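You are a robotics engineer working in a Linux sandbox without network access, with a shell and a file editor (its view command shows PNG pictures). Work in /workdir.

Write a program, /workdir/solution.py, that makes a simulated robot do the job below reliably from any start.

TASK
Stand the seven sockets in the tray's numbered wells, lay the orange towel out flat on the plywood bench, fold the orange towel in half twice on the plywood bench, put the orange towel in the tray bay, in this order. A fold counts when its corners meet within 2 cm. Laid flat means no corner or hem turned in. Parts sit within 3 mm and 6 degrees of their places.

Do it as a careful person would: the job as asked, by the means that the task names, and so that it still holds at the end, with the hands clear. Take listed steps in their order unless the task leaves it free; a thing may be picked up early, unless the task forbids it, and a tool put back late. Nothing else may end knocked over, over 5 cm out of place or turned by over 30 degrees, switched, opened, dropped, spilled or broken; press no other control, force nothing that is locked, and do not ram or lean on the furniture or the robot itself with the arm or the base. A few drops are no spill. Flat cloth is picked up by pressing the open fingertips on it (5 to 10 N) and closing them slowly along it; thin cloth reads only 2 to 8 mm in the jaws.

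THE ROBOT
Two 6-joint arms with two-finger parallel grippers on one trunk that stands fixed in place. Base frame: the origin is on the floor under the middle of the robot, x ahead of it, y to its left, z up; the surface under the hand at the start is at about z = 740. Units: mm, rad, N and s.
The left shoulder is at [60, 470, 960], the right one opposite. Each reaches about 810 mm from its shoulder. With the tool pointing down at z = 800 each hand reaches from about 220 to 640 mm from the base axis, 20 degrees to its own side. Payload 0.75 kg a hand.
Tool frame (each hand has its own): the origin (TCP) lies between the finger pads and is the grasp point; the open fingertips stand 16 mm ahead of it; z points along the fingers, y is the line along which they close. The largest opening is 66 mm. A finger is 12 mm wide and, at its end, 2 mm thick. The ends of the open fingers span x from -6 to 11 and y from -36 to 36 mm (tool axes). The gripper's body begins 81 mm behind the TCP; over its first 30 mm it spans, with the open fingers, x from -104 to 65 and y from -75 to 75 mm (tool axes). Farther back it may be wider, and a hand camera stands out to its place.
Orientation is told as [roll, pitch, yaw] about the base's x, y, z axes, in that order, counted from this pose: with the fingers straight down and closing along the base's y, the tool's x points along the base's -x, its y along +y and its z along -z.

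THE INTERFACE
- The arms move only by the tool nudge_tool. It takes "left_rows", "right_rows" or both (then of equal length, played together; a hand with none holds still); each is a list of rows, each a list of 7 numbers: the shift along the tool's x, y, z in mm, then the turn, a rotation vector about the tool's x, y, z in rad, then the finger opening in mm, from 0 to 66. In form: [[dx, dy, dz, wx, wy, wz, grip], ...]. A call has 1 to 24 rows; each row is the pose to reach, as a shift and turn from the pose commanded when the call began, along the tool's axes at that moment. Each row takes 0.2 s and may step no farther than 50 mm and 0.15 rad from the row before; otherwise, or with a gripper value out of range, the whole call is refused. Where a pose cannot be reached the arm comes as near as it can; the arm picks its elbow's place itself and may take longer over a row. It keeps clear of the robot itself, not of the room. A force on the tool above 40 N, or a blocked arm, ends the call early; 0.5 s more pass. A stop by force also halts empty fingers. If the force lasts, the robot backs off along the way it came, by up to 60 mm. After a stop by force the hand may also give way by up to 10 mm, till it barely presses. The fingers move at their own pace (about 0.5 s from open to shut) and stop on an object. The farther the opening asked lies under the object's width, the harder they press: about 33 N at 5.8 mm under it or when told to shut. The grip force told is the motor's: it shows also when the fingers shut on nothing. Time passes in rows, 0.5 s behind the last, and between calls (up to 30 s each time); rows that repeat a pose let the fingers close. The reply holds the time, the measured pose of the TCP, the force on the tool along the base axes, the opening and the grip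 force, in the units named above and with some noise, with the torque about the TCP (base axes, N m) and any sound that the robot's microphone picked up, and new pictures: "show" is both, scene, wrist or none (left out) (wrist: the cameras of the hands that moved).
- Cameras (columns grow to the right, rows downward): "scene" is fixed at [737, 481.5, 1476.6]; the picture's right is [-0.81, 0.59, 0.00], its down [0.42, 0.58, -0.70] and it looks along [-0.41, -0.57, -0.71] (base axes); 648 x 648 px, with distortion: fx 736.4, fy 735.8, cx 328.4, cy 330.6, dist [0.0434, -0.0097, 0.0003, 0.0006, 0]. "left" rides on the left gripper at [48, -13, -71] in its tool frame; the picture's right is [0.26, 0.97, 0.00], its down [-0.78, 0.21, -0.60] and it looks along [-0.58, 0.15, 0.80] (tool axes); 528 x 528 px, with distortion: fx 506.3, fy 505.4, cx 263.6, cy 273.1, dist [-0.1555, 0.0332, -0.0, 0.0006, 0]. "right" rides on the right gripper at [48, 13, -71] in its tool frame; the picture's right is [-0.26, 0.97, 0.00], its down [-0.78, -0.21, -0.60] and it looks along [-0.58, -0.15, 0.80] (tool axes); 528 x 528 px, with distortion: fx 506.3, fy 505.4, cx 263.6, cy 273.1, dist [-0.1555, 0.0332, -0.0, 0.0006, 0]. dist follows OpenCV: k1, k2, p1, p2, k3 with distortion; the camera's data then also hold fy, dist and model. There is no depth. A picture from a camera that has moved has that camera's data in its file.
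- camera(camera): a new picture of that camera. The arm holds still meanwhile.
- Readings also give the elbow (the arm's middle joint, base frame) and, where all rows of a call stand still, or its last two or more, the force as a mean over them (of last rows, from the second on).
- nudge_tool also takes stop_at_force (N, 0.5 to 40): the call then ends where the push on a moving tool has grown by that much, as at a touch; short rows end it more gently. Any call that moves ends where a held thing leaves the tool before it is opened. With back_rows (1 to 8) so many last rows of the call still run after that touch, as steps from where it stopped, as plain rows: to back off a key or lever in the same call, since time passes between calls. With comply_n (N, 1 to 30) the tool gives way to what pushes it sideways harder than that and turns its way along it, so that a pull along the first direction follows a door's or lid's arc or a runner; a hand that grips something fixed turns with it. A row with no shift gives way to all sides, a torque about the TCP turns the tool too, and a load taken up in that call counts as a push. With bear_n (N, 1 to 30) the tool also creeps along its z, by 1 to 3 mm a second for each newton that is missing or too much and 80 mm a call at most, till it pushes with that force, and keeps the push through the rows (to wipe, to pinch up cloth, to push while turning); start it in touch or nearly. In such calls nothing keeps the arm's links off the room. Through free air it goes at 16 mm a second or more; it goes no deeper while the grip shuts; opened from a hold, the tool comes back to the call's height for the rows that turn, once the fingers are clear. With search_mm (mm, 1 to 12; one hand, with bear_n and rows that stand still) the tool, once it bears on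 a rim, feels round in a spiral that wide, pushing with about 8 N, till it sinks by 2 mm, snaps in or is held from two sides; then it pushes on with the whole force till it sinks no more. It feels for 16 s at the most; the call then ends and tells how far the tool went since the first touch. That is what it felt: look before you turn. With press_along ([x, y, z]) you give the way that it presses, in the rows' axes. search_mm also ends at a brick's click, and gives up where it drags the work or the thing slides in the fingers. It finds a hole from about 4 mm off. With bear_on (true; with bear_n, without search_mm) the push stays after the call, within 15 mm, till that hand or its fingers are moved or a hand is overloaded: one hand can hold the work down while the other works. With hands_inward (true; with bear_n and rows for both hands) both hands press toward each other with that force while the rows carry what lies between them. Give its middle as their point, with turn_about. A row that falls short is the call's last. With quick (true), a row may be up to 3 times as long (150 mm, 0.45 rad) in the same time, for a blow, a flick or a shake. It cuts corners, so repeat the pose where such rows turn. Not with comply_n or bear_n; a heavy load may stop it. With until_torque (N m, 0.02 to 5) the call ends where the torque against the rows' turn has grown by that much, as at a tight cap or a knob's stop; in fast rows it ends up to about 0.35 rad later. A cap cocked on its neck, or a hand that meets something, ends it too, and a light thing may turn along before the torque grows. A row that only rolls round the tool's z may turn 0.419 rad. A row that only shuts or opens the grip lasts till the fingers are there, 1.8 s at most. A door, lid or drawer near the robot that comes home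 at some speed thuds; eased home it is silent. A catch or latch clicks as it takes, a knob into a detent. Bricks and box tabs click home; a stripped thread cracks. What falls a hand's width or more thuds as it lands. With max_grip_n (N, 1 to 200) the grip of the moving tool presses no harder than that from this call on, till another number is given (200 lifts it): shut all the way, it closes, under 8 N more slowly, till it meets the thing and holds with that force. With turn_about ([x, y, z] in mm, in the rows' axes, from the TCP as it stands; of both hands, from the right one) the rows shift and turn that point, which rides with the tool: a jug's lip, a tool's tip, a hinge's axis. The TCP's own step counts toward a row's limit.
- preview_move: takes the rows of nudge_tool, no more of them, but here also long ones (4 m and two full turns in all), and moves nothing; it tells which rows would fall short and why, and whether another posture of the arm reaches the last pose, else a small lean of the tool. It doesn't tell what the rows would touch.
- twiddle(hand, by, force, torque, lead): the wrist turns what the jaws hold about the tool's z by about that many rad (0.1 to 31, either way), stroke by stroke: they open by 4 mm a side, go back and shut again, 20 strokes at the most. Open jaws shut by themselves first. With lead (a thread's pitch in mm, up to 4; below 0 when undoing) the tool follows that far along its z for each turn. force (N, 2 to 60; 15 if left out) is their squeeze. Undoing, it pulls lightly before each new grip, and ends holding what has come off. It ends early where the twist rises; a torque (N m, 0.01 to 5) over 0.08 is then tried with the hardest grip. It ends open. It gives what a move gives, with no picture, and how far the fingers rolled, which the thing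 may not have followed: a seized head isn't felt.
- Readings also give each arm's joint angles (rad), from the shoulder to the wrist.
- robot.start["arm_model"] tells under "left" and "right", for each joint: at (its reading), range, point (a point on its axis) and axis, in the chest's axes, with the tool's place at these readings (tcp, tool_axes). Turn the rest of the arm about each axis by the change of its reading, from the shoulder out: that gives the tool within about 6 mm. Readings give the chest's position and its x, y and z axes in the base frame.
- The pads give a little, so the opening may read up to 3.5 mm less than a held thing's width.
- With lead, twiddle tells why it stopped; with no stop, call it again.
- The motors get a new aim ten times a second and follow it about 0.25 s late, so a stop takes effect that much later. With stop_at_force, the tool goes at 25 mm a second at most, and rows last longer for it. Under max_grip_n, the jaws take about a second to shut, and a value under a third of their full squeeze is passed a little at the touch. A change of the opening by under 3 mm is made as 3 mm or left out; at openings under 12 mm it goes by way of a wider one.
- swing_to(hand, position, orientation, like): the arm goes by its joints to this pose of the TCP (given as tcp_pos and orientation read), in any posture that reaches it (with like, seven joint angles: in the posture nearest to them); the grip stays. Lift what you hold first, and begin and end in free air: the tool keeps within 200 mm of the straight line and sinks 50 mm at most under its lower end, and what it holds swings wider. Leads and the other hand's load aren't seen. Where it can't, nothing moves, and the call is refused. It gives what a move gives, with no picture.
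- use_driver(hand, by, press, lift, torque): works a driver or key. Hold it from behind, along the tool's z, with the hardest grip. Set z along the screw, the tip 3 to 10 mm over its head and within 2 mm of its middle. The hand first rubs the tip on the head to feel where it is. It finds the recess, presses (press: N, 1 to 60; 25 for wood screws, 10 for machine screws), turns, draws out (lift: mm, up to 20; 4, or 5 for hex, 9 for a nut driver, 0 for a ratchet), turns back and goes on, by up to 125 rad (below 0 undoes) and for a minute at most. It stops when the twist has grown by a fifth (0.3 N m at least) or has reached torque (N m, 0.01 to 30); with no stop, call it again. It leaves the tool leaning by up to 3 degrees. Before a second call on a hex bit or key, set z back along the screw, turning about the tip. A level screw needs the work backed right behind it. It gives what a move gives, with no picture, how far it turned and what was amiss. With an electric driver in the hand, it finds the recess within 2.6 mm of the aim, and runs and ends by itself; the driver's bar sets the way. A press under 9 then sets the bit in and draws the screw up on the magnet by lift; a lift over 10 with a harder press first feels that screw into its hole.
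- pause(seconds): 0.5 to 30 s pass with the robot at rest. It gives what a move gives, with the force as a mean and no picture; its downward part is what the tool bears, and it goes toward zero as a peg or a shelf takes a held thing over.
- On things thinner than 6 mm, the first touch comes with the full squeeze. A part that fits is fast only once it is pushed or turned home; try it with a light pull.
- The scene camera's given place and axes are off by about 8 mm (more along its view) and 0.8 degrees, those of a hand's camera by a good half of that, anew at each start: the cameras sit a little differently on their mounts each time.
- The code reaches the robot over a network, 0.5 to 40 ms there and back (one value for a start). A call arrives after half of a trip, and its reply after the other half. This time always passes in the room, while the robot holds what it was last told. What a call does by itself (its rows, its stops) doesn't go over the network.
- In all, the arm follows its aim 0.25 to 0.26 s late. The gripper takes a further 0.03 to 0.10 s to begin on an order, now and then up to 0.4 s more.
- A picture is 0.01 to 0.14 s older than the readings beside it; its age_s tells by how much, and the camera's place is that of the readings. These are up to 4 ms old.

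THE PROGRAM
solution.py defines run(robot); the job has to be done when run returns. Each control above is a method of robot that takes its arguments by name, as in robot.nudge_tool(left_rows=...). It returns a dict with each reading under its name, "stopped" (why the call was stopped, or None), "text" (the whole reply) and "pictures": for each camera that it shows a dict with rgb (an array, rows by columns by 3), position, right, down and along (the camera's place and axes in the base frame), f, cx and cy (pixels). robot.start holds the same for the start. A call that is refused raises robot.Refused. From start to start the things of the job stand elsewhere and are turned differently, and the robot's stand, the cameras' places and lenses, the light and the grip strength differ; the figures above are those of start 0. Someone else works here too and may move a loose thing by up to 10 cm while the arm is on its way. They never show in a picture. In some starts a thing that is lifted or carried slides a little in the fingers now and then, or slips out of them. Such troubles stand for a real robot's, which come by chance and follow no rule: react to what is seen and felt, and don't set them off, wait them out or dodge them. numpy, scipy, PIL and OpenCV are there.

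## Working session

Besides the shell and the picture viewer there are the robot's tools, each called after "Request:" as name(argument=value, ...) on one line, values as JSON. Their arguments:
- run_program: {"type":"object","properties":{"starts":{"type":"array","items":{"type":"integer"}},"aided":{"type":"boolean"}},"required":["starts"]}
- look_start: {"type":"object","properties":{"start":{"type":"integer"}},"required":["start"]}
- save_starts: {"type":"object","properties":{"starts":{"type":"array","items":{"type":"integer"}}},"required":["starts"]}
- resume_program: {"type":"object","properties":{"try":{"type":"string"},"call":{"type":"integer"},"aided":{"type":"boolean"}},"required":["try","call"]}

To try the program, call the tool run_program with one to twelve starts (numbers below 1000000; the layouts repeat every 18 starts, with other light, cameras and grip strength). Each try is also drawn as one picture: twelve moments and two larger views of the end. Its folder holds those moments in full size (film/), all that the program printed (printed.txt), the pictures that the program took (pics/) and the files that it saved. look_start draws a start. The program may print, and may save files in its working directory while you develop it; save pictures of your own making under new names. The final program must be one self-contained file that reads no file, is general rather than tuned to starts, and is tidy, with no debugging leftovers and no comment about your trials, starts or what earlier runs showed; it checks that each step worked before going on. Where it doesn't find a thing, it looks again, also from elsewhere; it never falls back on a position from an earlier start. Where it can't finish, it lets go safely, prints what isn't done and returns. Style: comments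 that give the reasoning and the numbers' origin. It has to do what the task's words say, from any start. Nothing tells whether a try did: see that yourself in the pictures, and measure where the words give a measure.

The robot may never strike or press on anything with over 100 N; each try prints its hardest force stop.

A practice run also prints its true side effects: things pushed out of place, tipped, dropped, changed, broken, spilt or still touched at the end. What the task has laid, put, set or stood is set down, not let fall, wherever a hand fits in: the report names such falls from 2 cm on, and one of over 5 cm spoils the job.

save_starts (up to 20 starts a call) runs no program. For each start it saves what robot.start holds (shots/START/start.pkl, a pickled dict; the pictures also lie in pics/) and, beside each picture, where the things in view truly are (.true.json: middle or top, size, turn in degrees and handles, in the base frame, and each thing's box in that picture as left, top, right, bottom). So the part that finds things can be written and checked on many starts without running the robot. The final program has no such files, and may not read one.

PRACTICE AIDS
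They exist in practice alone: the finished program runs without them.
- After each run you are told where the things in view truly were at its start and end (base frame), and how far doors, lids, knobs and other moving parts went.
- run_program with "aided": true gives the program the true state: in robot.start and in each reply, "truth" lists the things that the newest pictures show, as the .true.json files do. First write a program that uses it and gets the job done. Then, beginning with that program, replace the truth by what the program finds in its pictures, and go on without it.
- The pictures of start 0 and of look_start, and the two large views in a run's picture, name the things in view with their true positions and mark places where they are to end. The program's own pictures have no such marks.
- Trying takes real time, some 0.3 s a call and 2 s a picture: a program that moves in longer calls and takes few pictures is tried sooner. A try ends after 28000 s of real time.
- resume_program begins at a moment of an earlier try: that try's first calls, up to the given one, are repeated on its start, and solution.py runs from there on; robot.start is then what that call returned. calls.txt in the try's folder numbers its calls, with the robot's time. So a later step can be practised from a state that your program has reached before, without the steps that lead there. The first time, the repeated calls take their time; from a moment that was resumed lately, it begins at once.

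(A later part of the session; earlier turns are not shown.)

Request:
run_program(starts=[25,31,33,18,21,29,23,20,32,19,24,27], aided=true)

```text
start 25: the program ran to its end; ended at 1559 s after 798 calls; force stops 2, the hardest at 40 N; side effects: none; picture: runs/039_start25/film.png
truly, at the start (base frame, mm): eleven millimetre socket middle [296.0, -11.0, 758.0], turned 20.0 degrees; thirteen millimetre socket middle [345.0, -321.0, 759.0], turned 14.0 degrees; fifteen millimetre socket middle [342.0, 53.0, 760.0], turned 80.0 degrees; seventeen millimetre socket middle [289.0, 154.0, 760.0], turned -101.0 degrees; nineteen millimetre socket middle [296.0, 104.0, 761.0], turned 170.0 degrees; twenty-two millimetre socket middle [310.0, -58.0, 762.0], turned -64.0 degrees; twenty-four millimetre socket middle [311.0, -169.0, 762.0], turned 144.0 degrees; orange towel middle [505.0, -298.0, 760.0], its own corners [[544.0, -317.0, 743.0], [581.0, -206.0, 743.0], [344.0, -308.0, 743.0], [519.0, -434.0, 743.0]], 27% lying open; plywood bench top [600.0, -140.0, 740.0], turned 90.0 degrees; tray bay top [527.0, 23.0, 748.0], turned -90.0 degrees; call-out tray middle [502.0, 23.0, 760.0], turned -90.0 degrees; red tape gun middle [459.0, 269.0, 769.0], turned 2.0 degrees
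truly, at the end (base frame, mm): eleven millimetre socket middle [402.0, 145.0, 766.0], turned 50.0 degrees; thirteen millimetre socket middle [402.0, 113.0, 767.0], turned 6.0 degrees; fifteen millimetre socket middle [402.0, 80.0, 768.0], turned 69.0 degrees; seventeen millimetre socket middle [402.0, 43.0, 768.0], turned -78.0 degrees; nineteen millimetre socket middle [402.0, 2.0, 769.0], turned 178.0 degrees; twenty-two millimetre socket middle [402.0, -41.0, 770.0], turned -53.0 degrees; twenty-four millimetre socket middle [402.0, -89.0, 770.0], turned 142.0 degrees; orange towel middle [416.0, -378.0, 745.0], its own corners [[510.0, -169.0, 743.0], [279.0, -173.0, 745.0], [249.0, -574.0, 749.0], [532.0, -601.0, 745.0]], 86% lying open; plywood bench top [600.0, -140.0, 740.0], turned 90.0 degrees; tray bay top [527.0, 23.0, 748.0], turned -90.0 degrees; brown carton right bottom flap middle [370.0, 440.0, 744.0], turned to -0.0 degrees (shut 90.0, open 0.0); brown carton back bottom flap middle [366.0, 475.0, 751.0], turned to 0.0 degrees (shut 90.0, open 0.0); brown carton back wall middle [455.0, 475.0, 751.0], turned to 178.0 degrees (shut 90.0, open 0.0); red tape gun middle [459.0, 269.0, 769.0], turned 2.0 degrees; brown carton right top flap middle [540.0, 440.0, 744.0], turned to -0.0 degrees (shut 90.0, open 0.0); brown carton back top flap middle [544.0, 475.0, 751.0], turned to 0.0 degrees (shut 90.0, open 0.0)
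truly, parts that move: brown carton right bottom flap turns from 90 (shut) to 0 (open) degrees: -0 at the start, -0 to -0 on the way, -0 at the end; brown carton back bottom flap turns from 90 (shut) to 0 (open) degrees: 0 at the start, 0 to 0 on the way, 0 at the end; brown carton right wall turns from 90 (shut) to 0 (open) degrees: 2 at the start, 2 to 2 on the way, 2 at the end; brown carton back wall turns from 90 (shut) to 0 (open) degrees: 178 at the start, 178 to 178 on the way, 178 at the end; brown carton right top flap turns from 90 (shut) to 0 (open) degrees: -0 at the start, -0 to -0 on the way, -0 at the end; brown carton back top flap turns from 90 (shut) to 0 (open) degrees: 0 at the start, 0 to 0 on the way, 0 at the end

start 31: the program ran to its end; ended at 1536 s after 786 calls; force stops 0; side effects: none; picture: runs/039_start31/film.png
truly, at the start (base frame, mm): eleven millimetre socket middle [301.0, 3.0, 758.0], turned 15.0 degrees; thirteen millimetre socket middle [299.0, -65.0, 759.0], turned 82.0 degrees; fifteen millimetre socket middle [304.0, 151.0, 760.0], turned 153.0 degrees; seventeen millimetre socket middle [314.0, 211.0, 760.0], turned -66.0 degrees; nineteen millimetre socket middle [284.0, 56.0, 761.0], turned 141.0 degrees; twenty-two millimetre socket middle [384.0, -125.0, 762.0], turned -111.0 degrees; twenty-four millimetre socket middle [304.0, -127.0, 762.0], turned -112.0 degrees; orange towel middle [533.0, -265.0, 762.0], its own corners [[567.0, -297.0, 743.0], [624.0, -198.0, 743.0], [384.0, -265.0, 744.0], [549.0, -397.0, 743.0]], 26% lying open; plywood bench top [600.0, -90.0, 740.0], turned 90.0 degrees; tray bay top [527.0, 73.0, 748.0], turned -90.0 degrees; call-out tray middle [502.0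, 73.0, 760.0], turned -90.0 degrees; red tape gun middle [459.0, 319.0, 769.0], turned 2.0 degrees
truly, at the end (base frame, mm): eleven millimetre socket middle [402.0, 194.0, 766.0], turned 42.0 degrees; thirteen millimetre socket middle [403.0, 163.0, 767.0], turned 91.0 degrees; fifteen millimetre socket middle [402.0, 129.0, 768.0], turned 165.0 degrees; seventeen millimetre socket middle [403.0, 92.0, 768.0], turned -83.0 degrees; nineteen millimetre socket middle [403.0, 52.0, 769.0], turned 131.0 degrees; twenty-two millimetre socket middle [402.0, 7.0, 770.0], turned -105.0 degrees; twenty-four millimetre socket middle [403.0, -39.0, 770.0], turned -126.0 degrees; orange towel middle [464.0, -289.0, 753.0], its own corners [[293.0, -83.0, 750.0], [461.0, -253.0, 743.0], [587.0, -507.0, 743.0], [511.0, -325.0, 743.0]], 36% lying open; plywood bench top [600.0, -90.0, 740.0], turned 90.0 degrees; tray bay top [528.0, 73.0, 748.0], turned -90.0 degrees; brown carton right bottom flap middle [370.0, 490.0, 744.0], turned to -0.0 degrees (shut 90.0, open 0.0); brown carton back bottom flap middle [366.0, 525.0, 751.0], turned to 0.0 degrees (shut 90.0, open 0.0); red tape gun middle [459.0, 319.0, 769.0], turned 2.0 degrees; brown carton right wall middle [455.0, 490.0, 744.0], turned to 2.0 degrees (shut 90.0, open 0.0); brown carton back wall middle [455.0, 525.0, 751.0], turned to 178.0 degrees (shut 90.0, open 0.0); brown carton right top flap middle [540.0, 490.0, 744.0], turned to -0.0 degrees (shut 90.0, open 0.0)
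truly, parts that move: brown carton right bottom flap turns from 90 (shut) to 0 (open) degrees: -0 at the start, -0 to -0 on the way, -0 at the end; brown carton back bottom flap turns from 90 (shut) to 0 (open) degrees: 0 at the start, 0 to 0 on the way, 0 at the end; brown carton right wall turns from 90 (shut) to 0 (open) degrees: 2 at the start, 2 to 2 on the way, 2 at the end; brown carton back wall turns from 90 (shut) to 0 (open) degrees: 178 at the start, 178 to 178 on the way, 178 at the end; brown carton right top flap turns from 90 (shut) to 0 (open) degrees: -0 at the start, -0 to -0 on the way, -0 at the end; brown carton back top flap turns from 90 (shut) to 0 (open) degrees: 0 at the start, 0 to 0 on the way, 0 at the end

start 33: the program ran to its end; ended at 1529 s after 775 calls; force stops 0; side effects: none; picture: runs/039_start33/film.png
truly, at the start (base frame, mm): eleven millimetre socket middle [425.0, -139.0, 758.0], turned -91.0 degrees; thirteen millimetre socket middle [360.0, -139.0, 759.0], turned -127.0 degrees; fifteen millimetre socket middle [337.0, 168.0, 760.0], turned 164.0 degrees; seventeen millimetre socket middle [328.0, 51.0, 760.0], turned -178.0 degrees; nineteen millimetre socket middle [323.0, 103.0, 761.0], turned -32.0 degrees; twenty-two millimetre socket middle [325.0, -57.0, 762.0], turned 65.0 degrees; twenty-four millimetre socket middle [305.0, -210.0, 762.0], turned -107.0 degrees; orange towel middle [524.0, -251.0, 762.0], its own corners [[567.0, -266.0, 743.0], [576.0, -149.0, 743.0], [389.0, -297.0, 743.0], [608.0, -356.0, 743.0]], 23% lying open; plywood bench top [600.0, -90.0, 740.0], turned 90.0 degrees; tray bay top [527.0, 73.0, 748.0], turned -90.0 degrees; call-out tray middle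 [502.0, 73.0, 760.0], turned -90.0 degrees; red tape gun middle [459.0, 319.0, 769.0], turned 2.0 degrees
truly, at the end (base frame, mm): eleven millimetre socket middle [402.0, 195.0, 766.0], turned -50.0 degrees; thirteen millimetre socket middle [402.0, 163.0, 767.0], turned -134.0 degrees; fifteen millimetre socket middle [402.0, 129.0, 768.0], turned 170.0 degrees; seventeen millimetre socket middle [402.0, 92.0, 768.0], turned -165.0 degrees; nineteen millimetre socket middle [403.0, 51.0, 769.0], turned -28.0 degrees; twenty-two millimetre socket middle [404.0, 9.0, 770.0], turned 61.0 degrees; twenty-four millimetre socket middle [402.0, -39.0, 770.0], turned -81.0 degrees; orange towel middle [416.0, -307.0, 746.0], its own corners [[531.0, -516.0, 743.0], [282.0, -509.0, 748.0], [286.0, -100.0, 766.0], [519.0, -84.0, 748.0]], 83% lying open; plywood bench top [600.0, -90.0, 740.0], turned 90.0 degrees; tray bay top [527.0, 73.0, 748.0], turned -90.0 degrees; brown carton right bottom flap middle [370.0, 490.0, 744.0], turned to -0.0 degrees (shut 90.0, open 0.0); brown carton back bottom flap middle [366.0, 525.0, 751.0], turned to 0.0 degrees (shut 90.0, open 0.0); red tape gun middle [459.0, 319.0, 769.0], turned 2.0 degrees; brown carton right wall middle [455.0, 490.0, 744.0], turned to 2.0 degrees (shut 90.0, open 0.0); brown carton back wall middle [455.0, 525.0, 751.0], turned to 178.0 degrees (shut 90.0, open 0.0); brown carton right top flap middle [540.0, 490.0, 744.0], turned to -0.0 degrees (shut 90.0, open 0.0)
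truly, parts that move: brown carton right bottom flap turns from 90 (shut) to 0 (open) degrees: -0 at the start, -0 to -0 on the way, -0 at the end; brown carton back bottom flap turns from 90 (shut) to 0 (open) degrees: 0 at the start, 0 to 0 on the way, 0 at the end; brown carton right wall turns from 90 (shut) to 0 (open) degrees: 2 at the start, 2 to 2 on the way, 2 at the end; brown carton back wall turns from 90 (shut) to 0 (open) degrees: 178 at the start, 178 to 178 on the way, 178 at the end; brown carton right top flap turns from 90 (shut) to 0 (open) degrees: -0 at the start, -0 to -0 on the way, -0 at the end

start 18: the program ran to its end; ended at 1525 s after 745 calls; force stops 0; side effects: none; picture: runs/039_start18/film.png
truly, at the start (base frame, mm): eleven millimetre socket middle [329.0, 24.0, 758.0], turned -109.0 degrees; thirteen millimetre socket middle [319.0, -224.0, 759.0], turned -147.0 degrees; fifteen millimetre socket middle [295.0, 210.0, 760.0], turned -49.0 degrees; seventeen millimetre socket middle [326.0, 152.0, 760.0], turned 106.0 degrees; nineteen millimetre socket middle [317.0, 74.0, 761.0], turned 0.0 degrees; twenty-two millimetre socket middle [310.0, 261.0, 762.0], turned -85.0 degrees; twenty-four millimetre socket middle [315.0, -83.0, 762.0], turned 14.0 degrees; orange towel middle [524.0, -190.0, 761.0], its own corners [[568.0, -199.0, 743.0], [568.0, -84.0, 743.0], [385.0, -269.0, 743.0], [617.0, -289.0, 743.0]], 27% lying open; plywood bench top [600.0, -40.0, 740.0], turned 90.0 degrees; tray bay top [527.0, 123.0, 748.0], turned -90.0 degrees; call-out tray middle [502.0, 123.0, 760.0], turned -90.0 degrees; red tape gun middle [459.0, 369.0, 769.0], turned 2.0 degrees
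truly, at the end (base frame, mm): eleven millimetre socket middle [403.0, 246.0, 766.0], turned -78.0 degrees; thirteen millimetre socket middle [274.0, -332.0, 750.0], turned -97.0 degrees; fifteen millimetre socket middle [320.0, 285.0, 760.0], turned -48.0 degrees; seventeen millimetre socket middle [403.0, 144.0, 768.0], turned 111.0 degrees; nineteen millimetre socket middle [403.0, 104.0, 769.0], turned 1.0 degrees; twenty-two millimetre socket middle [403.0, 61.0, 770.0], turned -98.0 degrees; twenty-four millimetre socket middle [403.0, 14.0, 770.0], turned 25.0 degrees; orange towel middle [372.0, -300.0, 752.0], its own corners [[280.0, -466.0, 757.0], [522.0, -487.0, 743.0], [426.0, -291.0, 773.0], [322.0, -52.0, 743.0]], 40% lying open; plywood bench top [600.0, -40.0, 740.0], turned 90.0 degrees; tray bay top [528.0, 124.0, 748.0], turned -90.0 degrees; red tape gun middle [459.0, 369.0, 769.0], turned 2.0 degrees; brown carton right bottom flap middle [370.0, 540.0, 744.0], turned to -0.0 degrees (shut 90.0, open 0.0); brown carton back bottom flap middle [366.0, 575.0, 751.0], turned to 0.0 degrees (shut 90.0, open 0.0); brown carton back wall middle [455.0, 575.0, 751.0], turned to 178.0 degrees (shut 90.0, open 0.0); brown carton right top flap middle [540.0, 540.0, 744.0], turned to -0.0 degrees (shut 90.0, open 0.0); blue t-shirt middle [476.0, -642.0, 767.0], its own corners (two of the hem, then the upper outer ends) [[391.0, -644.0, 741.0], [502.0, -606.0, 741.0], [375.0, -783.0, 748.0], [432.0, -516.0, 741.0]], the middle of its top edge [619.0, -707.0, 742.0], 22% lying open
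truly, parts that move: brown carton right bottom flap turns from 90 (shut) to 0 (open) degrees: -0 at the start, -0 to -0 on the way, -0 at the end; brown carton back bottom flap turns from 90 (shut) to 0 (open) degrees: 0 at the start, 0 to 0 on the way, 0 at the end; brown carton back wall turns from 90 (shut) to 0 (open) degrees: 178 at the start, 178 to 178 on the way, 178 at the end; brown carton right top flap turns from 90 (shut) to 0 (open) degrees: -0 at the start, -0 to -0 on the way, -0 at the end; brown carton back top flap turns from 90 (shut) to 0 (open) degrees: 0 at the start, 0 to 0 on the way, 0 at the end

start 21: the program ran to its end; ended at 1568 s after 780 calls; force stops 1, the hardest at 40 N; side effects: none; picture: runs/039_start21/film.png
truly, at the start (base frame, mm): eleven millimetre socket middle [291.0, 93.0, 758.0], turned -165.0 degrees; thirteen millimetre socket middle [324.0, 54.0, 759.0], turned 177.0 degrees; fifteen millimetre socket middle [271.0, 303.0, 760.0], turned -110.0 degrees; seventeen millimetre socket middle [333.0, 156.0, 760.0], turned -46.0 degrees; nineteen millimetre socket middle [320.0, 232.0, 761.0], turned 81.0 degrees; twenty-two millimetre socket middle [316.0, -2.0, 762.0], turned -114.0 degrees; twenty-four millimetre socket middle [359.0, -68.0, 762.0], turned -68.0 degrees; orange towel middle [504.0, -214.0, 760.0], its own corners [[540.0, -242.0, 743.0], [603.0, -150.0, 743.0], [352.0, -153.0, 743.0], [487.0, -349.0, 749.0]], 28% lying open; plywood bench top [600.0, -40.0, 740.0], turned 90.0 degrees; tray bay top [527.0, 123.0, 748.0], turned -90.0 degrees; call-out tray middle [502.0, 123.0, 760.0], turned -90.0 degrees; red tape gun middle [459.0, 369.0, 769.0], turned 2.0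 degrees
truly, at the end (base frame, mm): eleven millimetre socket middle [402.0, 245.0, 766.0], turned -131.0 degrees; thirteen millimetre socket middle [402.0, 213.0, 767.0], turned -173.0 degrees; fifteen millimetre socket middle [323.0, 282.0, 751.0], turned 40.0 degrees; seventeen millimetre socket middle [403.0, 143.0, 768.0], turned -43.0 degrees; nineteen millimetre socket middle [402.0, 103.0, 769.0], turned 70.0 degrees; twenty-two millimetre socket middle [403.0, 60.0, 770.0], turned -107.0 degrees; twenty-four millimetre socket middle [403.0, 13.0, 770.0], turned -61.0 degrees; orange towel middle [427.0, -276.0, 745.0], its own corners [[272.0, -482.0, 746.0], [560.0, -498.0, 747.0], [576.0, -69.0, 745.0], [283.0, -60.0, 743.0]], 94% lying open; plywood bench top [600.0, -40.0, 740.0], turned 90.0 degrees; tray bay top [527.0, 123.0, 748.0], turned -90.0 degrees; red tape gun middle [459.0, 369.0, 769.0], turned 2.0 degrees; brown carton right bottom flap middle [370.0, 540.0, 744.0], turned to -0.0 degrees (shut 90.0, open 0.0); brown carton back bottom flap middle [366.0, 575.0, 751.0], turned to 0.0 degrees (shut 90.0, open 0.0); brown carton right wall middle [455.0, 540.0, 744.0], turned to 2.0 degrees (shut 90.0, open 0.0); brown carton back wall middle [455.0, 575.0, 751.0], turned to 178.0 degrees (shut 90.0, open 0.0); brown carton right top flap middle [540.0, 540.0, 744.0], turned to -0.0 degrees (shut 90.0, open 0.0)
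truly, parts that move: brown carton right bottom flap turns from 90 (shut) to 0 (open) degrees: -0 at the start, -0 to -0 on the way, -0 at the end; brown carton back bottom flap turns from 90 (shut) to 0 (open) degrees: 0 at the start, 0 to 0 on the way, 0 at the end; brown carton right wall turns from 90 (shut) to 0 (open) degrees: 2 at the start, 2 to 2 on the way, 2 at the end; brown carton back wall turns from 90 (shut) to 0 (open) degrees: 178 at the start, 178 to 178 on the way, 178 at the end; brown carton right top flap turns from 90 (shut) to 0 (open) degrees: -0 at the start, -0 to -0 on the way, -0 at the end

start 29: the program ran to its end; ended at 1547 s after 777 calls; force stops 1, the hardest at 40 N; side effects: none; picture: runs/039_start29/film.png
truly, at the start (base frame, mm): eleven millimetre socket middle [373.0, 64.0, 758.0], turned -134.0 degrees; thirteen millimetre socket middle [321.0, -17.0, 759.0], turned 43.0 degrees; fifteen millimetre socket middle [348.0, 115.0, 760.0], turned 88.0 degrees; seventeen millimetre socket middle [387.0, 107.0, 760.0], turned 180.0 degrees; nineteen millimetre socket middle [349.0, 161.0, 761.0], turned 49.0 degrees; twenty-two millimetre socket middle [382.0, 5.0, 762.0], turned 97.0 degrees; twenty-four millimetre socket middle [386.0, -213.0, 762.0], turned 0.0 degrees; orange towel middle [527.0, -201.0, 762.0], its own corners [[557.0, -231.0, 743.0], [619.0, -133.0, 743.0], [378.0, -192.0, 744.0], [561.0, -327.0, 743.0]], 25% lying open; plywood bench top [650.0, -40.0, 740.0], turned 90.0 degrees; tray bay top [577.0, 123.0, 748.0], turned -90.0 degrees; call-out tray middle [552.0, 123.0, 760.0], turned -90.0 degrees
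truly, at the end (base frame, mm): eleven millimetre socket middle [453.0, 244.0, 766.0], turned -122.0 degrees; thirteen millimetre socket middle [452.0, 213.0, 767.0], turned 69.0 degrees; fifteen millimetre socket middle [452.0, 179.0, 768.0], turned 99.0 degrees; seventeen millimetre socket middle [452.0, 142.0, 768.0], turned 166.0 degrees; nineteen millimetre socket middle [452.0, 103.0, 769.0], turned 49.0 degrees; twenty-two millimetre socket middle [453.0, 59.0, 770.0], turned 104.0 degrees; twenty-four millimetre socket middle [453.0, 11.0, 770.0], turned -18.0 degrees; orange towel middle [427.0, -311.0, 753.0], its own corners [[371.0, -479.0, 759.0], [566.0, -506.0, 743.0], [509.0, -275.0, 743.0], [377.0, -62.0, 743.0]], 39% lying open; plywood bench top [650.0, -40.0, 740.0], turned 90.0 degrees; tray bay top [577.0, 123.0, 748.0], turned -90.0 degrees; red tape gun middle [509.0, 369.0, 769.0], turned 2.0 degrees; blue t-shirt middle [526.0, -642.0, 768.0], its own corners (two of the hem, then the upper outer ends) [[441.0, -644.0, 741.0], [552.0, -606.0, 741.0], [425.0, -783.0, 748.0], [480.0, -519.0, 741.0]], the middle of its top edge [669.0, -707.0, 742.0], 21% lying open; call-out tray middle [552.0, 123.0, 760.0], turned -90.0 degrees
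truly, parts that move: brown carton back top flap turns from 90 (shut) to 0 (open) degrees: 0 at the start, 0 to 0 on the way, 0 at the end; brown carton right bottom flap turns from 90 (shut) to 0 (open) degrees: -0 at the start, -0 to -0 on the way, -0 at the end; brown carton back bottom flap turns from 90 (shut) to 0 (open) degrees: 0 at the start, 0 to 0 on the way, 0 at the end; brown carton right wall turns from 90 (shut) to 0 (open) degrees: 2 at the start, 2 to 2 on the way, 2 at the end; brown carton back wall turns from 90 (shut) to 0 (open) degrees: 178 at the start, 178 to 178 on the way, 178 at the end

start 23: the program ran to its end; ended at 1427 s after 627 calls; force stops 5, the hardest at 49 N; side effects: none; picture: runs/039_start23/film.png
truly, at the start (base frame, mm): eleven millimetre socket middle [397.0, -36.0, 758.0], turned -58.0 degrees; thirteen millimetre socket middle [324.0, 151.0, 759.0], turned 146.0 degrees; fifteen millimetre socket middle [278.0, 187.0, 760.0], turned 63.0 degrees; seventeen millimetre socket middle [319.0, 313.0, 760.0], turned 11.0 degrees; nineteen millimetre socket middle [333.0, 208.0, 761.0], turned -94.0 degrees; twenty-two millimetre socket middle [314.0, 96.0, 762.0], turned -91.0 degrees; twenty-four millimetre socket middle [306.0, -30.0, 762.0], turned -78.0 degrees; orange towel middle [526.0, -178.0, 762.0], its own corners [[566.0, -189.0, 743.0], [585.0, -76.0, 743.0], [380.0, -226.0, 744.0], [587.0, -298.0, 743.0]], 26% lying open; plywood bench top [600.0, 10.0, 740.0], turned 90.0 degrees; tray bay top [527.0, 173.0, 748.0], turned -90.0 degrees; call-out tray middle [502.0, 173.0, 760.0], turned -90.0 degrees; red tape gun middle [459.0, 419.0, 769.0], turned 2.0 degrees
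truly, at the end (base frame, mm): eleven millimetre socket middle [402.0, 294.0, 766.0], turned -29.0 degrees; thirteen millimetre socket middle [324.0, 151.0, 759.0], turned 146.0 degrees; fifteen millimetre socket middle [278.0, 187.0, 760.0], turned 63.0 degrees; seventeen millimetre socket middle [319.0, 313.0, 760.0], turned 11.0 degrees; nineteen millimetre socket middle [333.0, 208.0, 761.0], turned -94.0 degrees; twenty-four millimetre socket middle [403.0, 63.0, 770.0], turned -68.0 degrees; orange towel middle [425.0, -169.0, 746.0], its own corners [[469.0, -435.0, 751.0], [612.0, -187.0, 743.0], [271.0, 59.0, 757.0], [428.0, -86.0, 743.0]], 60% lying open; plywood bench top [600.0, 10.0, 740.0], turned 90.0 degrees; tray bay top [527.0, 173.0, 748.0], turned -90.0 degrees; red tape gun middle [459.0, 419.0, 769.0], turned 2.0 degrees; blue t-shirt middle [476.0, -593.0, 767.0], its own corners (two of the hem, then the upper outer ends) [[391.0, -594.0, 741.0], [502.0, -556.0, 741.0], [375.0, -733.0, 748.0], [428.0, -470.0, 741.0]], the middle of its top edge [619.0, -657.0, 742.0], 21% lying open; call-out tray middle [502.0, 173.0, 760.0], turned -90.0 degrees
truly, parts that move: brown carton back top flap turns from 90 (shut) to 0 (open) degrees: 0 at the start, 0 to 0 on the way, 0 at the end; brown carton right bottom flap turns from 90 (shut) to 0 (open) degrees: -0 at the start, -0 to -0 on the way, -0 at the end; brown carton back bottom flap turns from 90 (shut) to 0 (open) degrees: 0 at the start, 0 to 0 on the way, 0 at the end; brown carton right wall turns from 90 (shut) to 0 (open) degrees: 2 at the start, 2 to 2 on the way, 2 at the end; brown carton back wall turns from 90 (shut) to 0 (open) degrees: 178 at the start, 178 to 178 on the way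, 178 at the end

start 20: the program ran to its end; ended at 1559 s after 799 calls; force stops 1, the hardest at 40 N; side effects: none; picture: runs/039_start20/film.png
truly, at the start (base frame, mm): eleven millimetre socket middle [325.0, -57.0, 758.0], turned 30.0 degrees; thirteen millimetre socket middle [354.0, 191.0, 759.0], turned 61.0 degrees; fifteen millimetre socket middle [308.0, 195.0, 760.0], turned 0.0 degrees; seventeen millimetre socket middle [377.0, 263.0, 760.0], turned -69.0 degrees; nineteen millimetre socket middle [338.0, 6.0, 761.0], turned 1.0 degrees; twenty-two millimetre socket middle [383.0, 71.0, 762.0], turned 100.0 degrees; twenty-four millimetre socket middle [395.0, -58.0, 762.0], turned -160.0 degrees; orange towel middle [556.0, -116.0, 761.0], its own corners [[589.0, -135.0, 743.0], [633.0, -26.0, 743.0], [396.0, -119.0, 745.0], [583.0, -251.0, 743.0]], 27% lying open; plywood bench top [650.0, 10.0, 740.0], turned 90.0 degrees; tray bay top [577.0, 173.0, 748.0], turned -90.0 degrees; call-out tray middle [552.0, 173.0, 760.0], turned -90.0 degrees
truly, at the end (base frame, mm): eleven millimetre socket middle [450.0, 295.0, 766.0], turned 75.0 degrees; thirteen millimetre socket middle [450.0, 265.0, 767.0], turned 45.0 degrees; fifteen millimetre socket middle [451.0, 230.0, 768.0], turned 10.0 degrees; seventeen millimetre socket middle [451.0, 193.0, 768.0], turned -70.0 degrees; nineteen millimetre socket middle [452.0, 153.0, 769.0], turned 19.0 degrees; twenty-two millimetre socket middle [451.0, 111.0, 770.0], turned 104.0 degrees; twenty-four millimetre socket middle [452.0, 63.0, 770.0], turned -151.0 degrees; orange towel middle [467.0, -175.0, 751.0], its own corners [[593.0, -362.0, 744.0], [609.0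, -292.0, 749.0], [389.0, 54.0, 744.0], [401.0, -130.0, 749.0]], 44% lying open; plywood bench top [650.0, 10.0, 740.0], turned 90.0 degrees; tray bay top [576.0, 175.0, 748.0], turned -90.0 degrees; red tape gun middle [509.0, 419.0, 769.0], turned 2.0 degrees; blue t-shirt middle [526.0, -592.0, 768.0], its own corners (two of the hem, then the upper outer ends) [[441.0, -594.0, 741.0], [552.0, -556.0, 741.0], [425.0, -733.0, 748.0], [482.0, -467.0, 741.0]], the middle of its top edge [669.0, -657.0, 742.0], 21% lying open; brown carton right wall middle [505.0, 590.0, 744.0], turned to 2.0 degrees (shut 90.0, open 0.0); brown carton back wall middle [505.0, 625.0, 751.0], turned to 178.0 degrees (shut 90.0, open 0.0); call-out tray middle [550.0, 175.0, 760.0], turned -90.0 degrees
truly, parts that move: brown carton back bottom flap turns from 90 (shut) to 0 (open) degrees: 0 at the start, 0 to 0 on the way, 0 at the end; brown carton back wall turns from 90 (shut) to 0 (open) degrees: 178 at the start, 178 to 178 on the way, 178 at the end; brown carton right bottom flap turns from 90 (shut) to 0 (open) degrees: -0 at the start, -0 to -0 on the way, -0 at the end; brown carton right wall turns from 90 (shut) to 0 (open) degrees: 2 at the start, 2 to 2 on the way, 2 at the end; brown carton right top flap turns from 90 (shut) to 0 (open) degrees: -0 at the start, -0 to -0 on the way, -0 at the end; brown carton back top flap turns from 90 (shut) to 0 (open) degrees: 0 at the start, 0 to 0 on the way, 0 at the end

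start 32: the program ran to its end; ended at 1542 s after 751 calls; force stops 1, the hardest at 40 N; side effects: none; picture: runs/039_start32/film.png
truly, at the start (base frame, mm): eleven millimetre socket middle [377.0, 102.0, 758.0], turned 56.0 degrees; thirteen millimetre socket middle [387.0, 185.0, 759.0], turned -31.0 degrees; fifteen millimetre socket middle [321.0, 271.0, 760.0], turned 59.0 degrees; seventeen millimetre socket middle [376.0, 300.0, 760.0], turned -86.0 degrees; nineteen millimetre socket middle [375.0, 234.0, 761.0], turned 54.0 degrees; twenty-two millimetre socket middle [373.0, 20.0, 762.0], turned 173.0 degrees; twenty-four millimetre socket middle [362.0, -93.0, 762.0], turned 26.0 degrees; orange towel middle [566.0, -155.0, 761.0], its own corners [[597.0, -184.0, 743.0], [659.0, -86.0, 743.0], [406.0, -155.0, 744.0], [588.0, -283.0, 743.0]], 27% lying open; plywood bench top [650.0, 10.0, 740.0], turned 90.0 degrees; tray bay top [577.0, 173.0, 748.0], turned -90.0 degrees; call-out tray middle [552.0, 173.0, 760.0], turned -90.0 degrees; red tape gun middle [509.0, 419.0, 769.0], turned 2.0 degrees
truly, at the end (base frame, mm): eleven millimetre socket middle [453.0, 296.0, 766.0], turned 81.0 degrees; thirteen millimetre socket middle [453.0, 266.0, 767.0], turned -48.0 degrees; fifteen millimetre socket middle [453.0, 231.0, 768.0], turned 66.0 degrees; seventeen millimetre socket middle [452.0, 194.0, 768.0], turned -121.0 degrees; nineteen millimetre socket middle [452.0, 154.0, 769.0], turned 50.0 degrees; twenty-two millimetre socket middle [452.0, 111.0, 770.0], turned -180.0 degrees; twenty-four millimetre socket middle [451.0, 65.0, 770.0], turned 43.0 degrees; orange towel middle [413.0, -261.0, 750.0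], its own corners [[342.0, -516.0, 753.0], [498.0, -337.0, 743.0], [391.0, 14.0, 757.0], [483.0, -223.0, 743.0]], 44% lying open; plywood bench top [650.0, 10.0, 740.0], turned 90.0 degrees; tray bay top [577.0, 174.0, 748.0], turned -91.0 degrees; red tape gun middle [509.0, 419.0, 769.0], turned 2.0 degrees; brown carton right bottom flap middle [420.0, 590.0, 744.0], turned to -0.0 degrees (shut 90.0, open 0.0); brown carton back bottom flap middle [416.0, 625.0, 751.0], turned to 0.0 degrees (shut 90.0, open 0.0); brown carton right wall middle [505.0, 590.0, 744.0], turned to 2.0 degrees (shut 90.0, open 0.0); blue t-shirt middle [527.0, -591.0, 767.0], its own corners (two of the hem, then the upper outer ends) [[441.0, -594.0, 741.0], [552.0, -556.0, 741.0], [425.0, -733.0, 748.0], [496.0, -446.0, 741.0]], the middle of its top edge [669.0, -657.0, 742.0], 22% lying open; brown carton back wall middle [505.0, 625.0, 751.0], turned to 178.0 degrees (shut 90.0, open 0.0)
truly, parts that move: brown carton right bottom flap turns from 90 (shut) to 0 (open) degrees: -0 at the start, -0 to -0 on the way, -0 at the end; brown carton back bottom flap turns from 90 (shut) to 0 (open) degrees: 0 at the start, 0 to 0 on the way, 0 at the end; brown carton back top flap turns from 90 (shut) to 0 (open) degrees: 0 at the start, 0 to 0 on the way, 0 at the end; brown carton back wall turns from 90 (shut) to 0 (open) degrees: 178 at the start, 178 to 178 on the way, 178 at the end; brown carton right top flap turns from 90 (shut) to 0 (open) degrees: -0 at the start, -0 to -0 on the way, -0 at the end; brown carton right wall turns from 90 (shut) to 0 (open) degrees: 2 at the start, 2 to 2 on the way, 2 at the end

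start 19: the program ran to its end; ended at 1520 s after 704 calls; force stops 0; side effects: none; picture: runs/039_start19/film.png
truly, at the start (base frame, mm): eleven millimetre socket middle [325.0, -152.0, 758.0], turned 41.0 degrees; thirteen millimetre socket middle [272.0, 320.0, 759.0], turned -174.0 degrees; fifteen millimetre socket middle [273.0, 426.0, 760.0], turned 55.0 degrees; seventeen millimetre socket middle [322.0, 289.0, 760.0], turned 128.0 degrees; nineteen millimetre socket middle [371.0, 16.0, 761.0], turned -147.0 degrees; twenty-two millimetre socket middle [329.0, 212.0, 762.0], turned 25.0 degrees; twenty-four millimetre socket middle [307.0, 53.0, 762.0], turned 67.0 degrees; orange towel middle [518.0, -94.0, 760.0], its own corners [[552.0, -121.0, 743.0], [616.0, -29.0, 743.0], [364.0, -40.0, 743.0], [504.0, -233.0, 749.0]], 28% lying open; plywood bench top [600.0, 60.0, 740.0], turned 90.0 degrees; tray bay top [527.0, 223.0, 748.0], turned -90.0 degrees; call-out tray middle [502.0, 223.0, 760.0], turned -90.0 degrees; red tape gun middle [459.0, 469.0, 769.0], turned 2.0 degrees
truly, at the end (base frame, mm): eleven millimetre socket middle [261.0, -275.0, 748.0], turned -99.0 degrees; thirteen millimetre socket middle [272.0, 320.0, 759.0], turned -174.0 degrees; fifteen millimetre socket middle [273.0, 426.0, 760.0], turned 55.0 degrees; seventeen millimetre socket middle [404.0, 243.0, 768.0], turned 132.0 degrees; nineteen millimetre socket middle [402.0, 203.0, 769.0], turned -131.0 degrees; twenty-two millimetre socket middle [311.0, 123.0, 762.0], turned 35.0 degrees; twenty-four millimetre socket middle [402.0, 113.0, 770.0], turned 81.0 degrees; orange towel middle [352.0, -204.0, 751.0], its own corners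 [[314.0, -452.0, 743.0], [296.0, -322.0, 743.0], [308.0, 63.0, 757.0], [257.0, -181.0, 743.0]], 37% lying open; plywood bench top [600.0, 60.0, 740.0], turned 90.0 degrees; tray bay top [528.0, 223.0, 748.0], turned -90.0 degrees; red tape gun middle [459.0, 469.0, 769.0], turned 2.0 degrees; blue t-shirt middle [476.0, -542.0, 768.0], its own corners (two of the hem, then the upper outer ends) [[391.0, -544.0, 741.0], [502.0, -506.0, 741.0], [375.0, -683.0, 748.0], [431.0, -417.0, 741.0]], the middle of its top edge [619.0, -607.0, 742.0], 21% lying open; call-out tray middle [502.0, 223.0, 760.0], turned -90.0 degrees; brown carton right bottom flap middle [370.0, 640.0, 744.0], turned to -0.0 degrees (shut 90.0, open 0.0); brown carton right wall middle [455.0, 640.0, 744.0], turned to 2.0 degrees (shut 90.0, open 0.0); brown carton back bottom flap middle [366.0, 675.0, 751.0], turned to 0.0 degrees (shut 90.0, open 0.0)
truly, parts that move: brown carton right bottom flap turns from 90 (shut) to 0 (open) degrees: -0 at the start, -0 to -0 on the way, -0 at the end; brown carton right wall turns from 90 (shut) to 0 (open) degrees: 2 at the start, 2 to 2 on the way, 2 at the end; brown carton back bottom flap turns from 90 (shut) to 0 (open) degrees: 0 at the start, 0 to 0 on the way, 0 at the end; brown carton right top flap turns from 90 (shut) to 0 (open) degrees: -0 at the start, -0 to -0 on the way, -0 at the end; brown carton back wall turns from 90 (shut) to 0 (open) degrees: 178 at the start, 178 to 178 on the way, 178 at the end

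start 24: the program ran to its end; ended at 1535 s after 761 calls; force stops 0; side effects: none; picture: runs/039_start24/film.png
truly, at the start (base frame, mm): eleven millimetre socket middle [309.0, 125.0, 758.0], turned 42.0 degrees; thirteen millimetre socket middle [276.0, 412.0, 759.0], turned 93.0 degrees; fifteen millimetre socket middle [382.0, 35.0, 760.0], turned -45.0 degrees; seventeen millimetre socket middle [333.0, 316.0, 760.0], turned 82.0 degrees; nineteen millimetre socket middle [279.0, 198.0, 761.0], turned -52.0 degrees; twenty-two millimetre socket middle [443.0, 23.0, 762.0], turned 6.0 degrees; twenty-four millimetre socket middle [322.0, 60.0, 762.0], turned -122.0 degrees; orange towel middle [549.0, -105.0, 760.0], its own corners [[587.0, -119.0, 743.0], [613.0, -9.0, 743.0], [396.0, -135.0, 744.0], [596.0, -236.0, 743.0]], 26% lying open; plywood bench top [600.0, 60.0, 740.0], turned 90.0 degrees; tray bay top [527.0, 223.0, 748.0], turned -90.0 degrees; call-out tray middle [502.0, 223.0, 760.0], turned -90.0 degrees
truly, at the end (base frame, mm): eleven millimetre socket middle [402.0, 350.0, 766.0], turned 70.0 degrees; thirteen millimetre socket middle [401.0, 319.0, 767.0], turned 51.0 degrees; fifteen millimetre socket middle [401.0, 285.0, 768.0], turned -18.0 degrees; seventeen millimetre socket middle [400.0, 248.0, 768.0], turned 47.0 degrees; nineteen millimetre socket middle [399.0, 208.0, 769.0], turned -58.0 degrees; twenty-two millimetre socket middle [399.0, 165.0, 770.0], turned 7.0 degrees; twenty-four millimetre socket middle [397.0, 118.0, 770.0], turned -109.0 degrees; orange towel middle [418.0, -158.0, 754.0], its own corners [[479.0, -367.0, 760.0], [539.0, -270.0, 766.0], [299.0, 76.0, 759.0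], [459.0, -80.0, 746.0]], 35% lying open; plywood bench top [600.0, 60.0, 740.0], turned 90.0 degrees; tray bay top [524.0, 226.0, 748.0], turned -92.0 degrees; red tape gun middle [459.0, 469.0, 769.0], turned 2.0 degrees; blue t-shirt middle [477.0, -541.0, 767.0], its own corners (two of the hem, then the upper outer ends) [[391.0, -544.0, 741.0], [502.0, -506.0, 741.0], [375.0, -683.0, 748.0], [439.0, -401.0, 741.0]], the middle of its top edge [619.0, -607.0, 742.0], 22% lying open; call-out tray middle [499.0, 226.0, 760.0], turned -92.0 degrees; brown carton right bottom flap middle [370.0, 640.0, 744.0], turned to -0.0 degrees (shut 90.0, open 0.0); brown carton right wall middle [455.0, 640.0, 744.0], turned to 2.0 degrees (shut 90.0, open 0.0); brown carton back bottom flap middle [366.0, 675.0, 751.0], turned to 0.0 degrees (shut 90.0, open 0.0)
truly, parts that move: brown carton right bottom flap turns from 90 (shut) to 0 (open) degrees: -0 at the start, -0 to -0 on the way, -0 at the end; brown carton right wall turns from 90 (shut) to 0 (open) degrees: 2 at the start, 2 to 2 on the way, 2 at the end; brown carton back bottom flap turns from 90 (shut) to 0 (open) degrees: 0 at the start, 0 to 0 on the way, 0 at the end; brown carton right top flap turns from 90 (shut) to 0 (open) degrees: -0 at the start, -0 to -0 on the way, -0 at the end; brown carton back wall turns from 90 (shut) to 0 (open) degrees: 178 at the start, 178 to 178 on the way, 178 at the end

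start 27: the program ran to its end; ended at 1520 s after 651 calls; force stops 0; side effects: none; picture: runs/039_start27/film.png
truly, at the start (base frame, mm): eleven millimetre socket middle [320.0, -47.0, 758.0], turned -1.0 degrees; thirteen millimetre socket middle [351.0, 21.0, 759.0], turned 75.0 degrees; fifteen millimetre socket middle [319.0, 305.0, 760.0], turned -106.0 degrees; seventeen millimetre socket middle [293.0, 235.0, 760.0], turned 136.0 degrees; nineteen millimetre socket middle [329.0, 136.0, 761.0], turned -87.0 degrees; twenty-two millimetre socket middle [328.0, 79.0, 762.0], turned -101.0 degrees; twenty-four millimetre socket middle [336.0, -106.0, 762.0], turned -81.0 degrees; orange towel middle [520.0, -82.0, 762.0], its own corners [[561.0, -102.0, 743.0], [600.0, 9.0, 743.0], [377.0, -105.0, 744.0], [582.0, -200.0, 743.0]], 25% lying open; plywood bench top [600.0, 60.0, 740.0], turned 90.0 degrees; tray bay top [527.0, 223.0, 748.0], turned -90.0 degrees; call-out tray middle [502.0, 223.0, 760.0], turned -90.0 degrees
truly, at the end (base frame, mm): eleven millimetre socket middle [275.0, -30.0, 748.0], turned 126.0 degrees; thirteen millimetre socket middle [281.0, -4.0, 750.0], turned 105.0 degrees; fifteen millimetre socket middle [319.0, 305.0, 760.0], turned -106.0 degrees; seventeen millimetre socket middle [293.0, 235.0, 760.0], turned 136.0 degrees; nineteen millimetre socket middle [329.0, 136.0, 761.0], turned -87.0 degrees; twenty-two millimetre socket middle [297.0, 104.0, 756.0], turned -116.0 degrees; twenty-four millimetre socket middle [299.0, -108.0, 762.0], turned -76.0 degrees; orange towel middle [383.0, -157.0, 753.0], its own corners [[292.0, -393.0, 753.0], [451.0, -280.0, 743.0], [276.0, 2.0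, 771.0], [417.0, -22.0, 750.0]], 40% lying open; plywood bench top [600.0, 60.0, 740.0], turned 90.0 degrees; tray bay top [527.0, 223.0, 748.0], turned -90.0 degrees; red tape gun middle [458.0, 469.0, 769.0], turned 2.0 degrees; blue t-shirt middle [477.0, -542.0, 767.0], its own corners (two of the hem, then the upper outer ends) [[391.0, -543.0, 741.0], [502.0, -506.0, 741.0], [376.0, -683.0, 748.0], [435.0, -410.0, 741.0]], the middle of its top edge [619.0, -606.0, 742.0], 21% lying open; call-out tray middle [502.0, 223.0, 760.0], turned -90.0 degrees
truly, parts that move: brown carton back top flap turns from 90 (shut) to 0 (open) degrees: 0 at the start, 0 to 0 on the way, 0 at the end; brown carton right bottom flap turns from 90 (shut) to 0 (open) degrees: -0 at the start, -0 to -0 on the way, -0 at the end; brown carton right wall turns from 90 (shut) to 0 (open) degrees: 2 at the start, 2 to 2 on the way, 2 at the end; brown carton back bottom flap turns from 90 (shut) to 0 (open) degrees: 0 at the start, 0 to 0 on the way, 0 at the end; brown carton back wall turns from 90 (shut) to 0 (open) degrees: 178 at the start, 178 to 178 on the way, 178 at the end; brown carton right top flap turns from 90 (shut) to 0 (open) degrees: -0 at the start, -0 to -0 on the way, -0 at the end
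```

```bash
cd /workdir/dev; for d in ../runs/039_*; do echo "== $(basename $d) stages: $(grep STAGE $d/log.txt | awk '{printf "%s", $5}') $(grep 'real time' $d/log.txt) $(grep 'CHECKPOINT sockets' $d/log.txt)"; grep "SOCKETS\|STUCK\|Error" $d/log.txt | head -2 | cut -c1-150; done
```

```text
== 039_start18 stages: 000000000000000000000000 [745 1525s] real time 4341.13 [178 234s] CHECKPOINT sockets 178
[180 234s] SOCKETS 11:1.7/0 13:445.8/0 15:135.1/0 17:1.8/0 19:1.8/0 22:2.0/0 24:1.7/0 [503.0, 124.0, 760.0] -90.00
[737 1513s] STUCK time
== 039_start19 stages: 0000000000000000000000 [704 1520s] real time 4240.85 [125 180s] CHECKPOINT sockets 125
[127 180s] SOCKETS 11:501.9/0 13:131.5/0 15:196.8/0 17:1.8/0 19:1.8/0 22:98.8/0 24:1.7/0 [502.0, 223.0, 760.0] -90.00
[697 1512s] STUCK time
== 039_start20 stages: 00012340000000000000000 [799 1559s] real time 3848.89 [211 260s] CHECKPOINT sockets 211
[213 260s] SOCKETS 11:1.2/0 13:1.1/0 15:1.2/0 17:1.1/0 19:1.1/0 22:1.3/0 24:0.6/0 [550.0, 175.0, 760.0] -90.00
[791 1546s] STUCK time
== 039_start21 stages: 000000000000000100000000 [780 1568s] real time 4390.46 [190 244s] CHECKPOINT sockets 190
[192 244s] SOCKETS 11:1.7/0 13:1.1/0 15:131.9/90 17:1.5/0 19:1.8/0 22:1.7/0 24:1.3/0 [502.0, 123.0, 760.0] -90.00
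[767 1547s] STUCK the towel is not laid flat
== 039_start23 stages: 000000000000000000000000 [627 1427s] real time 3940.94 [97 150s] CHECKPOINT sockets 97
[99 150s] SOCKETS 11:1.2/0 13:136.9/0 15:131.9/0 17:147.9/0 19:90.3/0 22:123.7/0 24:1.3/0 [502.0, 173.0, 760.0] -90.00
[617 1398s] STUCK the towel is not laid flat
== 039_start24 stages: 00000000000000000000000 [761 1535s] real time 4379.91 [206 250s] CHECKPOINT sockets 206
[208 250s] SOCKETS 11:1.4/0 13:1.4/0 15:1.6/0 17:2.7/0 19:1.8/0 22:1.7/0 24:2.5/0 [501.0, 224.0, 760.0] -90.00
[753 1522s] STUCK time
== 039_start25 stages: 000000000000000000000000 [798 1559s] real time 3975.95 [246 315s] CHECKPOINT sockets 246
[248 315s] SOCKETS 11:1.7/0 13:1.1/0 15:1.9/0 17:1.8/0 19:1.1/0 22:1.3/0 24:1.3/0 [502.0, 23.0, 760.0] -90.00
[790 1547s] STUCK time
== 039_start27 stages: 000000000000000000000000 [651 1520s] real time 4259.95 [55 100s] CHECKPOINT sockets 55
[57 100s] SOCKETS 11:399.5/0 13:296.3/0 15:88.4/0 17:110.5/0 19:99.1/0 22:109.4/0 24:228.0/0 [502.0, 223.0, 760.0] -90.00
[644 1512s] STUCK time
== 039_start29 stages: 00000000000000000000000 [777 1547s] real time 3677.68 [217 271s] CHECKPOINT sockets 217
[219 271s] SOCKETS 11:0.6/0 13:1.1/0 15:1.2/0 17:1.1/0 19:1.8/0 22:0.8/0 24:0.9/0 [552.0, 123.0, 760.0] -90.00
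[769 1532s] STUCK time
== 039_start31 stages: 000001234000000000000000 [786 1536s] real time 3702.49 [212 270s] CHECKPOINT sockets 212
[214 270s] SOCKETS 11:1.2/0 13:0.4/0 15:1.2/0 17:1.1/0 19:0.5/0 22:1.8/0 24:0.9/0 [502.0, 73.0, 760.0] -90.00
[778 1522s] STUCK time
== 039_start32 stages: 0000000000000000000000 [751 1542s] real time 4193.09 [201 249s] CHECKPOINT sockets 201
[203 249s] SOCKETS 11:2.2/0 13:1.7/0 15:1.1/0 17:1.4/0 19:0.7/0 22:0.5/0 24:0.7/0 [552.0, 174.0, 760.0] -91.00
[743 1530s] STUCK time
== 039_start33 stages: 00000000000000000000000 [775 1529s] real time 3807.82 [231 302s] CHECKPOINT sockets 231
[233 302s] SOCKETS 11:1.7/0 13:1.1/0 15:1.2/0 17:1.1/0 19:0.5/0 22:1.3/0 24:1.3/0 [502.0, 73.0, 760.0] -90.00
[767 1515s] STUCK time
```

```bash
cd /workdir/dev; cat > sl.sh <<'E'
#!/bin/bash
# socket log
f=$(ls -d /workdir/runs/$1*|head -1)/log.txt
awk '/CHECKPOINT sockets/{exit} {print}' $f | awk -v n=${2:-0} -v m=${3:-9999} '{c=substr($1,2)+0; if (c>=n && c<=m) print}' | grep -v "   sink\|fingers\|\] left \[\|\] right \[\|calibrated\|\] tray" | awk '!/   mv/ || /held thing|force|reach/' | sed 's/np.float64//g; s/array//g; s/\.0\([],]\)/\1/g; s/  */ /g; s/goal-p.*gap/gap/; s/; the commanded.*//; s/\[ /[/g' | cut -c1-${4:-170}
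E
chmod +x sl.sh; ./sl.sh 039_start27 | head -90
```

```text
[32 56s] survey [343.3 351. 770. ] [(15, ([328.9, 301.7]), (0.71), 0)]
[34 59s] survey [341.9 191. 770. ] [(15, ([328.9, 301.7]), (0.71), 0), (17, ([303. , 231.4]), (0.71), 0), (19, ([338.6, 132.3]), (0.71), 0)]
[36 62s] survey [340.4 31. 770. ] [(15, ([328.9, 301.7]), (0.71), 0), (17, ([303. , 231.4]), (0.71), 0), (19, ([339.3, 131.3]), (0.75), 0), (11, ([360.3, 15.9]), (0.71), 
[39 68s] survey [339. -129. 770.] [(15, ([328.9, 301.7]), (0.71), 0), (17, ([303. , 231.4]), (0.71), 0), (19, ([339.3, 131.3]), (0.75), 0), (11, ([360.3, 15.9]), (0.71), 
[42 74s] patch [297. 606.] [40. 15.] [(13, 0.06), (13, 0.05)]
[42 74s] survey [324.6 491.2 770. ] [(15, ([328.9, 301.7]), (0.71), 0), (17, ([303. , 231.4]), (0.71), 0), (19, ([339.3, 131.3]), (0.75), 0), (11, ([360.3, 15.9]), (0.71)
[44 77s] patch [297. 606.] [40. 15.] [(13, 0.06), (13, 0.05)]
[44 77s] survey [312.6 271.3 770. ] [(19, ([339.3, 131.3]), (0.75), 0), (11, ([360.3, 15.9]), (0.71), 0), (22, ([338. , 75.5]), (0.8), 0), (24, ([342.5, -108.2]), (0.79),
[46 80s] patch [297. 606.] [40. 15.] [(13, 0.06), (13, 0.05)]
[46 80s] survey [311.1 111.3 770. ] [(11, ([360.3, 15.9]), (0.71), 0), (22, ([338. , 75.5]), (0.8), 0), (24, ([342.5, -108.2]), (0.79), 0), (15, ([329.5, 301.6]), (0.74),
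[48 84s] survey [492.7 289.6 770. ] [(11, ([360.3, 15.9]), (0.71), 0), (22, ([338. , 75.5]), (0.8), 0), (24, ([342.5, -108.2]), (0.79), 0), (15, ([329.5, 301.6]), (0.74),
[48 84s] TRANSFER 13 [421.2 309.1 762.3] [0. 0. 1.] to [413.9 309.9 748. ] [0. 0. 1.] left
[50 92s] close None
[52 95s] review 150 [0.6 -1.6 0. ]
[52 95s] check 17 0.34 [2. -4.2 -7.2] 3.63
[52 95s] check 19 0.56 [1.4 -4. -1.9] 4.13
[52 95s] check 22 0.65 [1.7 -2.1 -3.1] 0.42
[52 95s] check 24 0.67 [1.8 1.5 -4.2] 3.40
[52 95s] check 11 0.00 [0. 0. 0.] 0.02
[52 95s] check 13 0.00 [0. 0. 0.] 0.02
[52 95s] check 15 0.17 [-0.1 -1.6 -1.4] 5.29
[54 98s] review 162 [-0.5 -0.6 0. ]
[54 98s] check 17 0.72 [0.6 1.7 -1.2] 3.30
[54 98s] check 11 0.54 [0.3 -3.8 -1. ] 5.74
[54 98s] check 13 0.63 [0.8 -3.4 2.2] 4.33
[54 98s] check 15 0.59 [0.6 -1.2 1.5] 1.10
```

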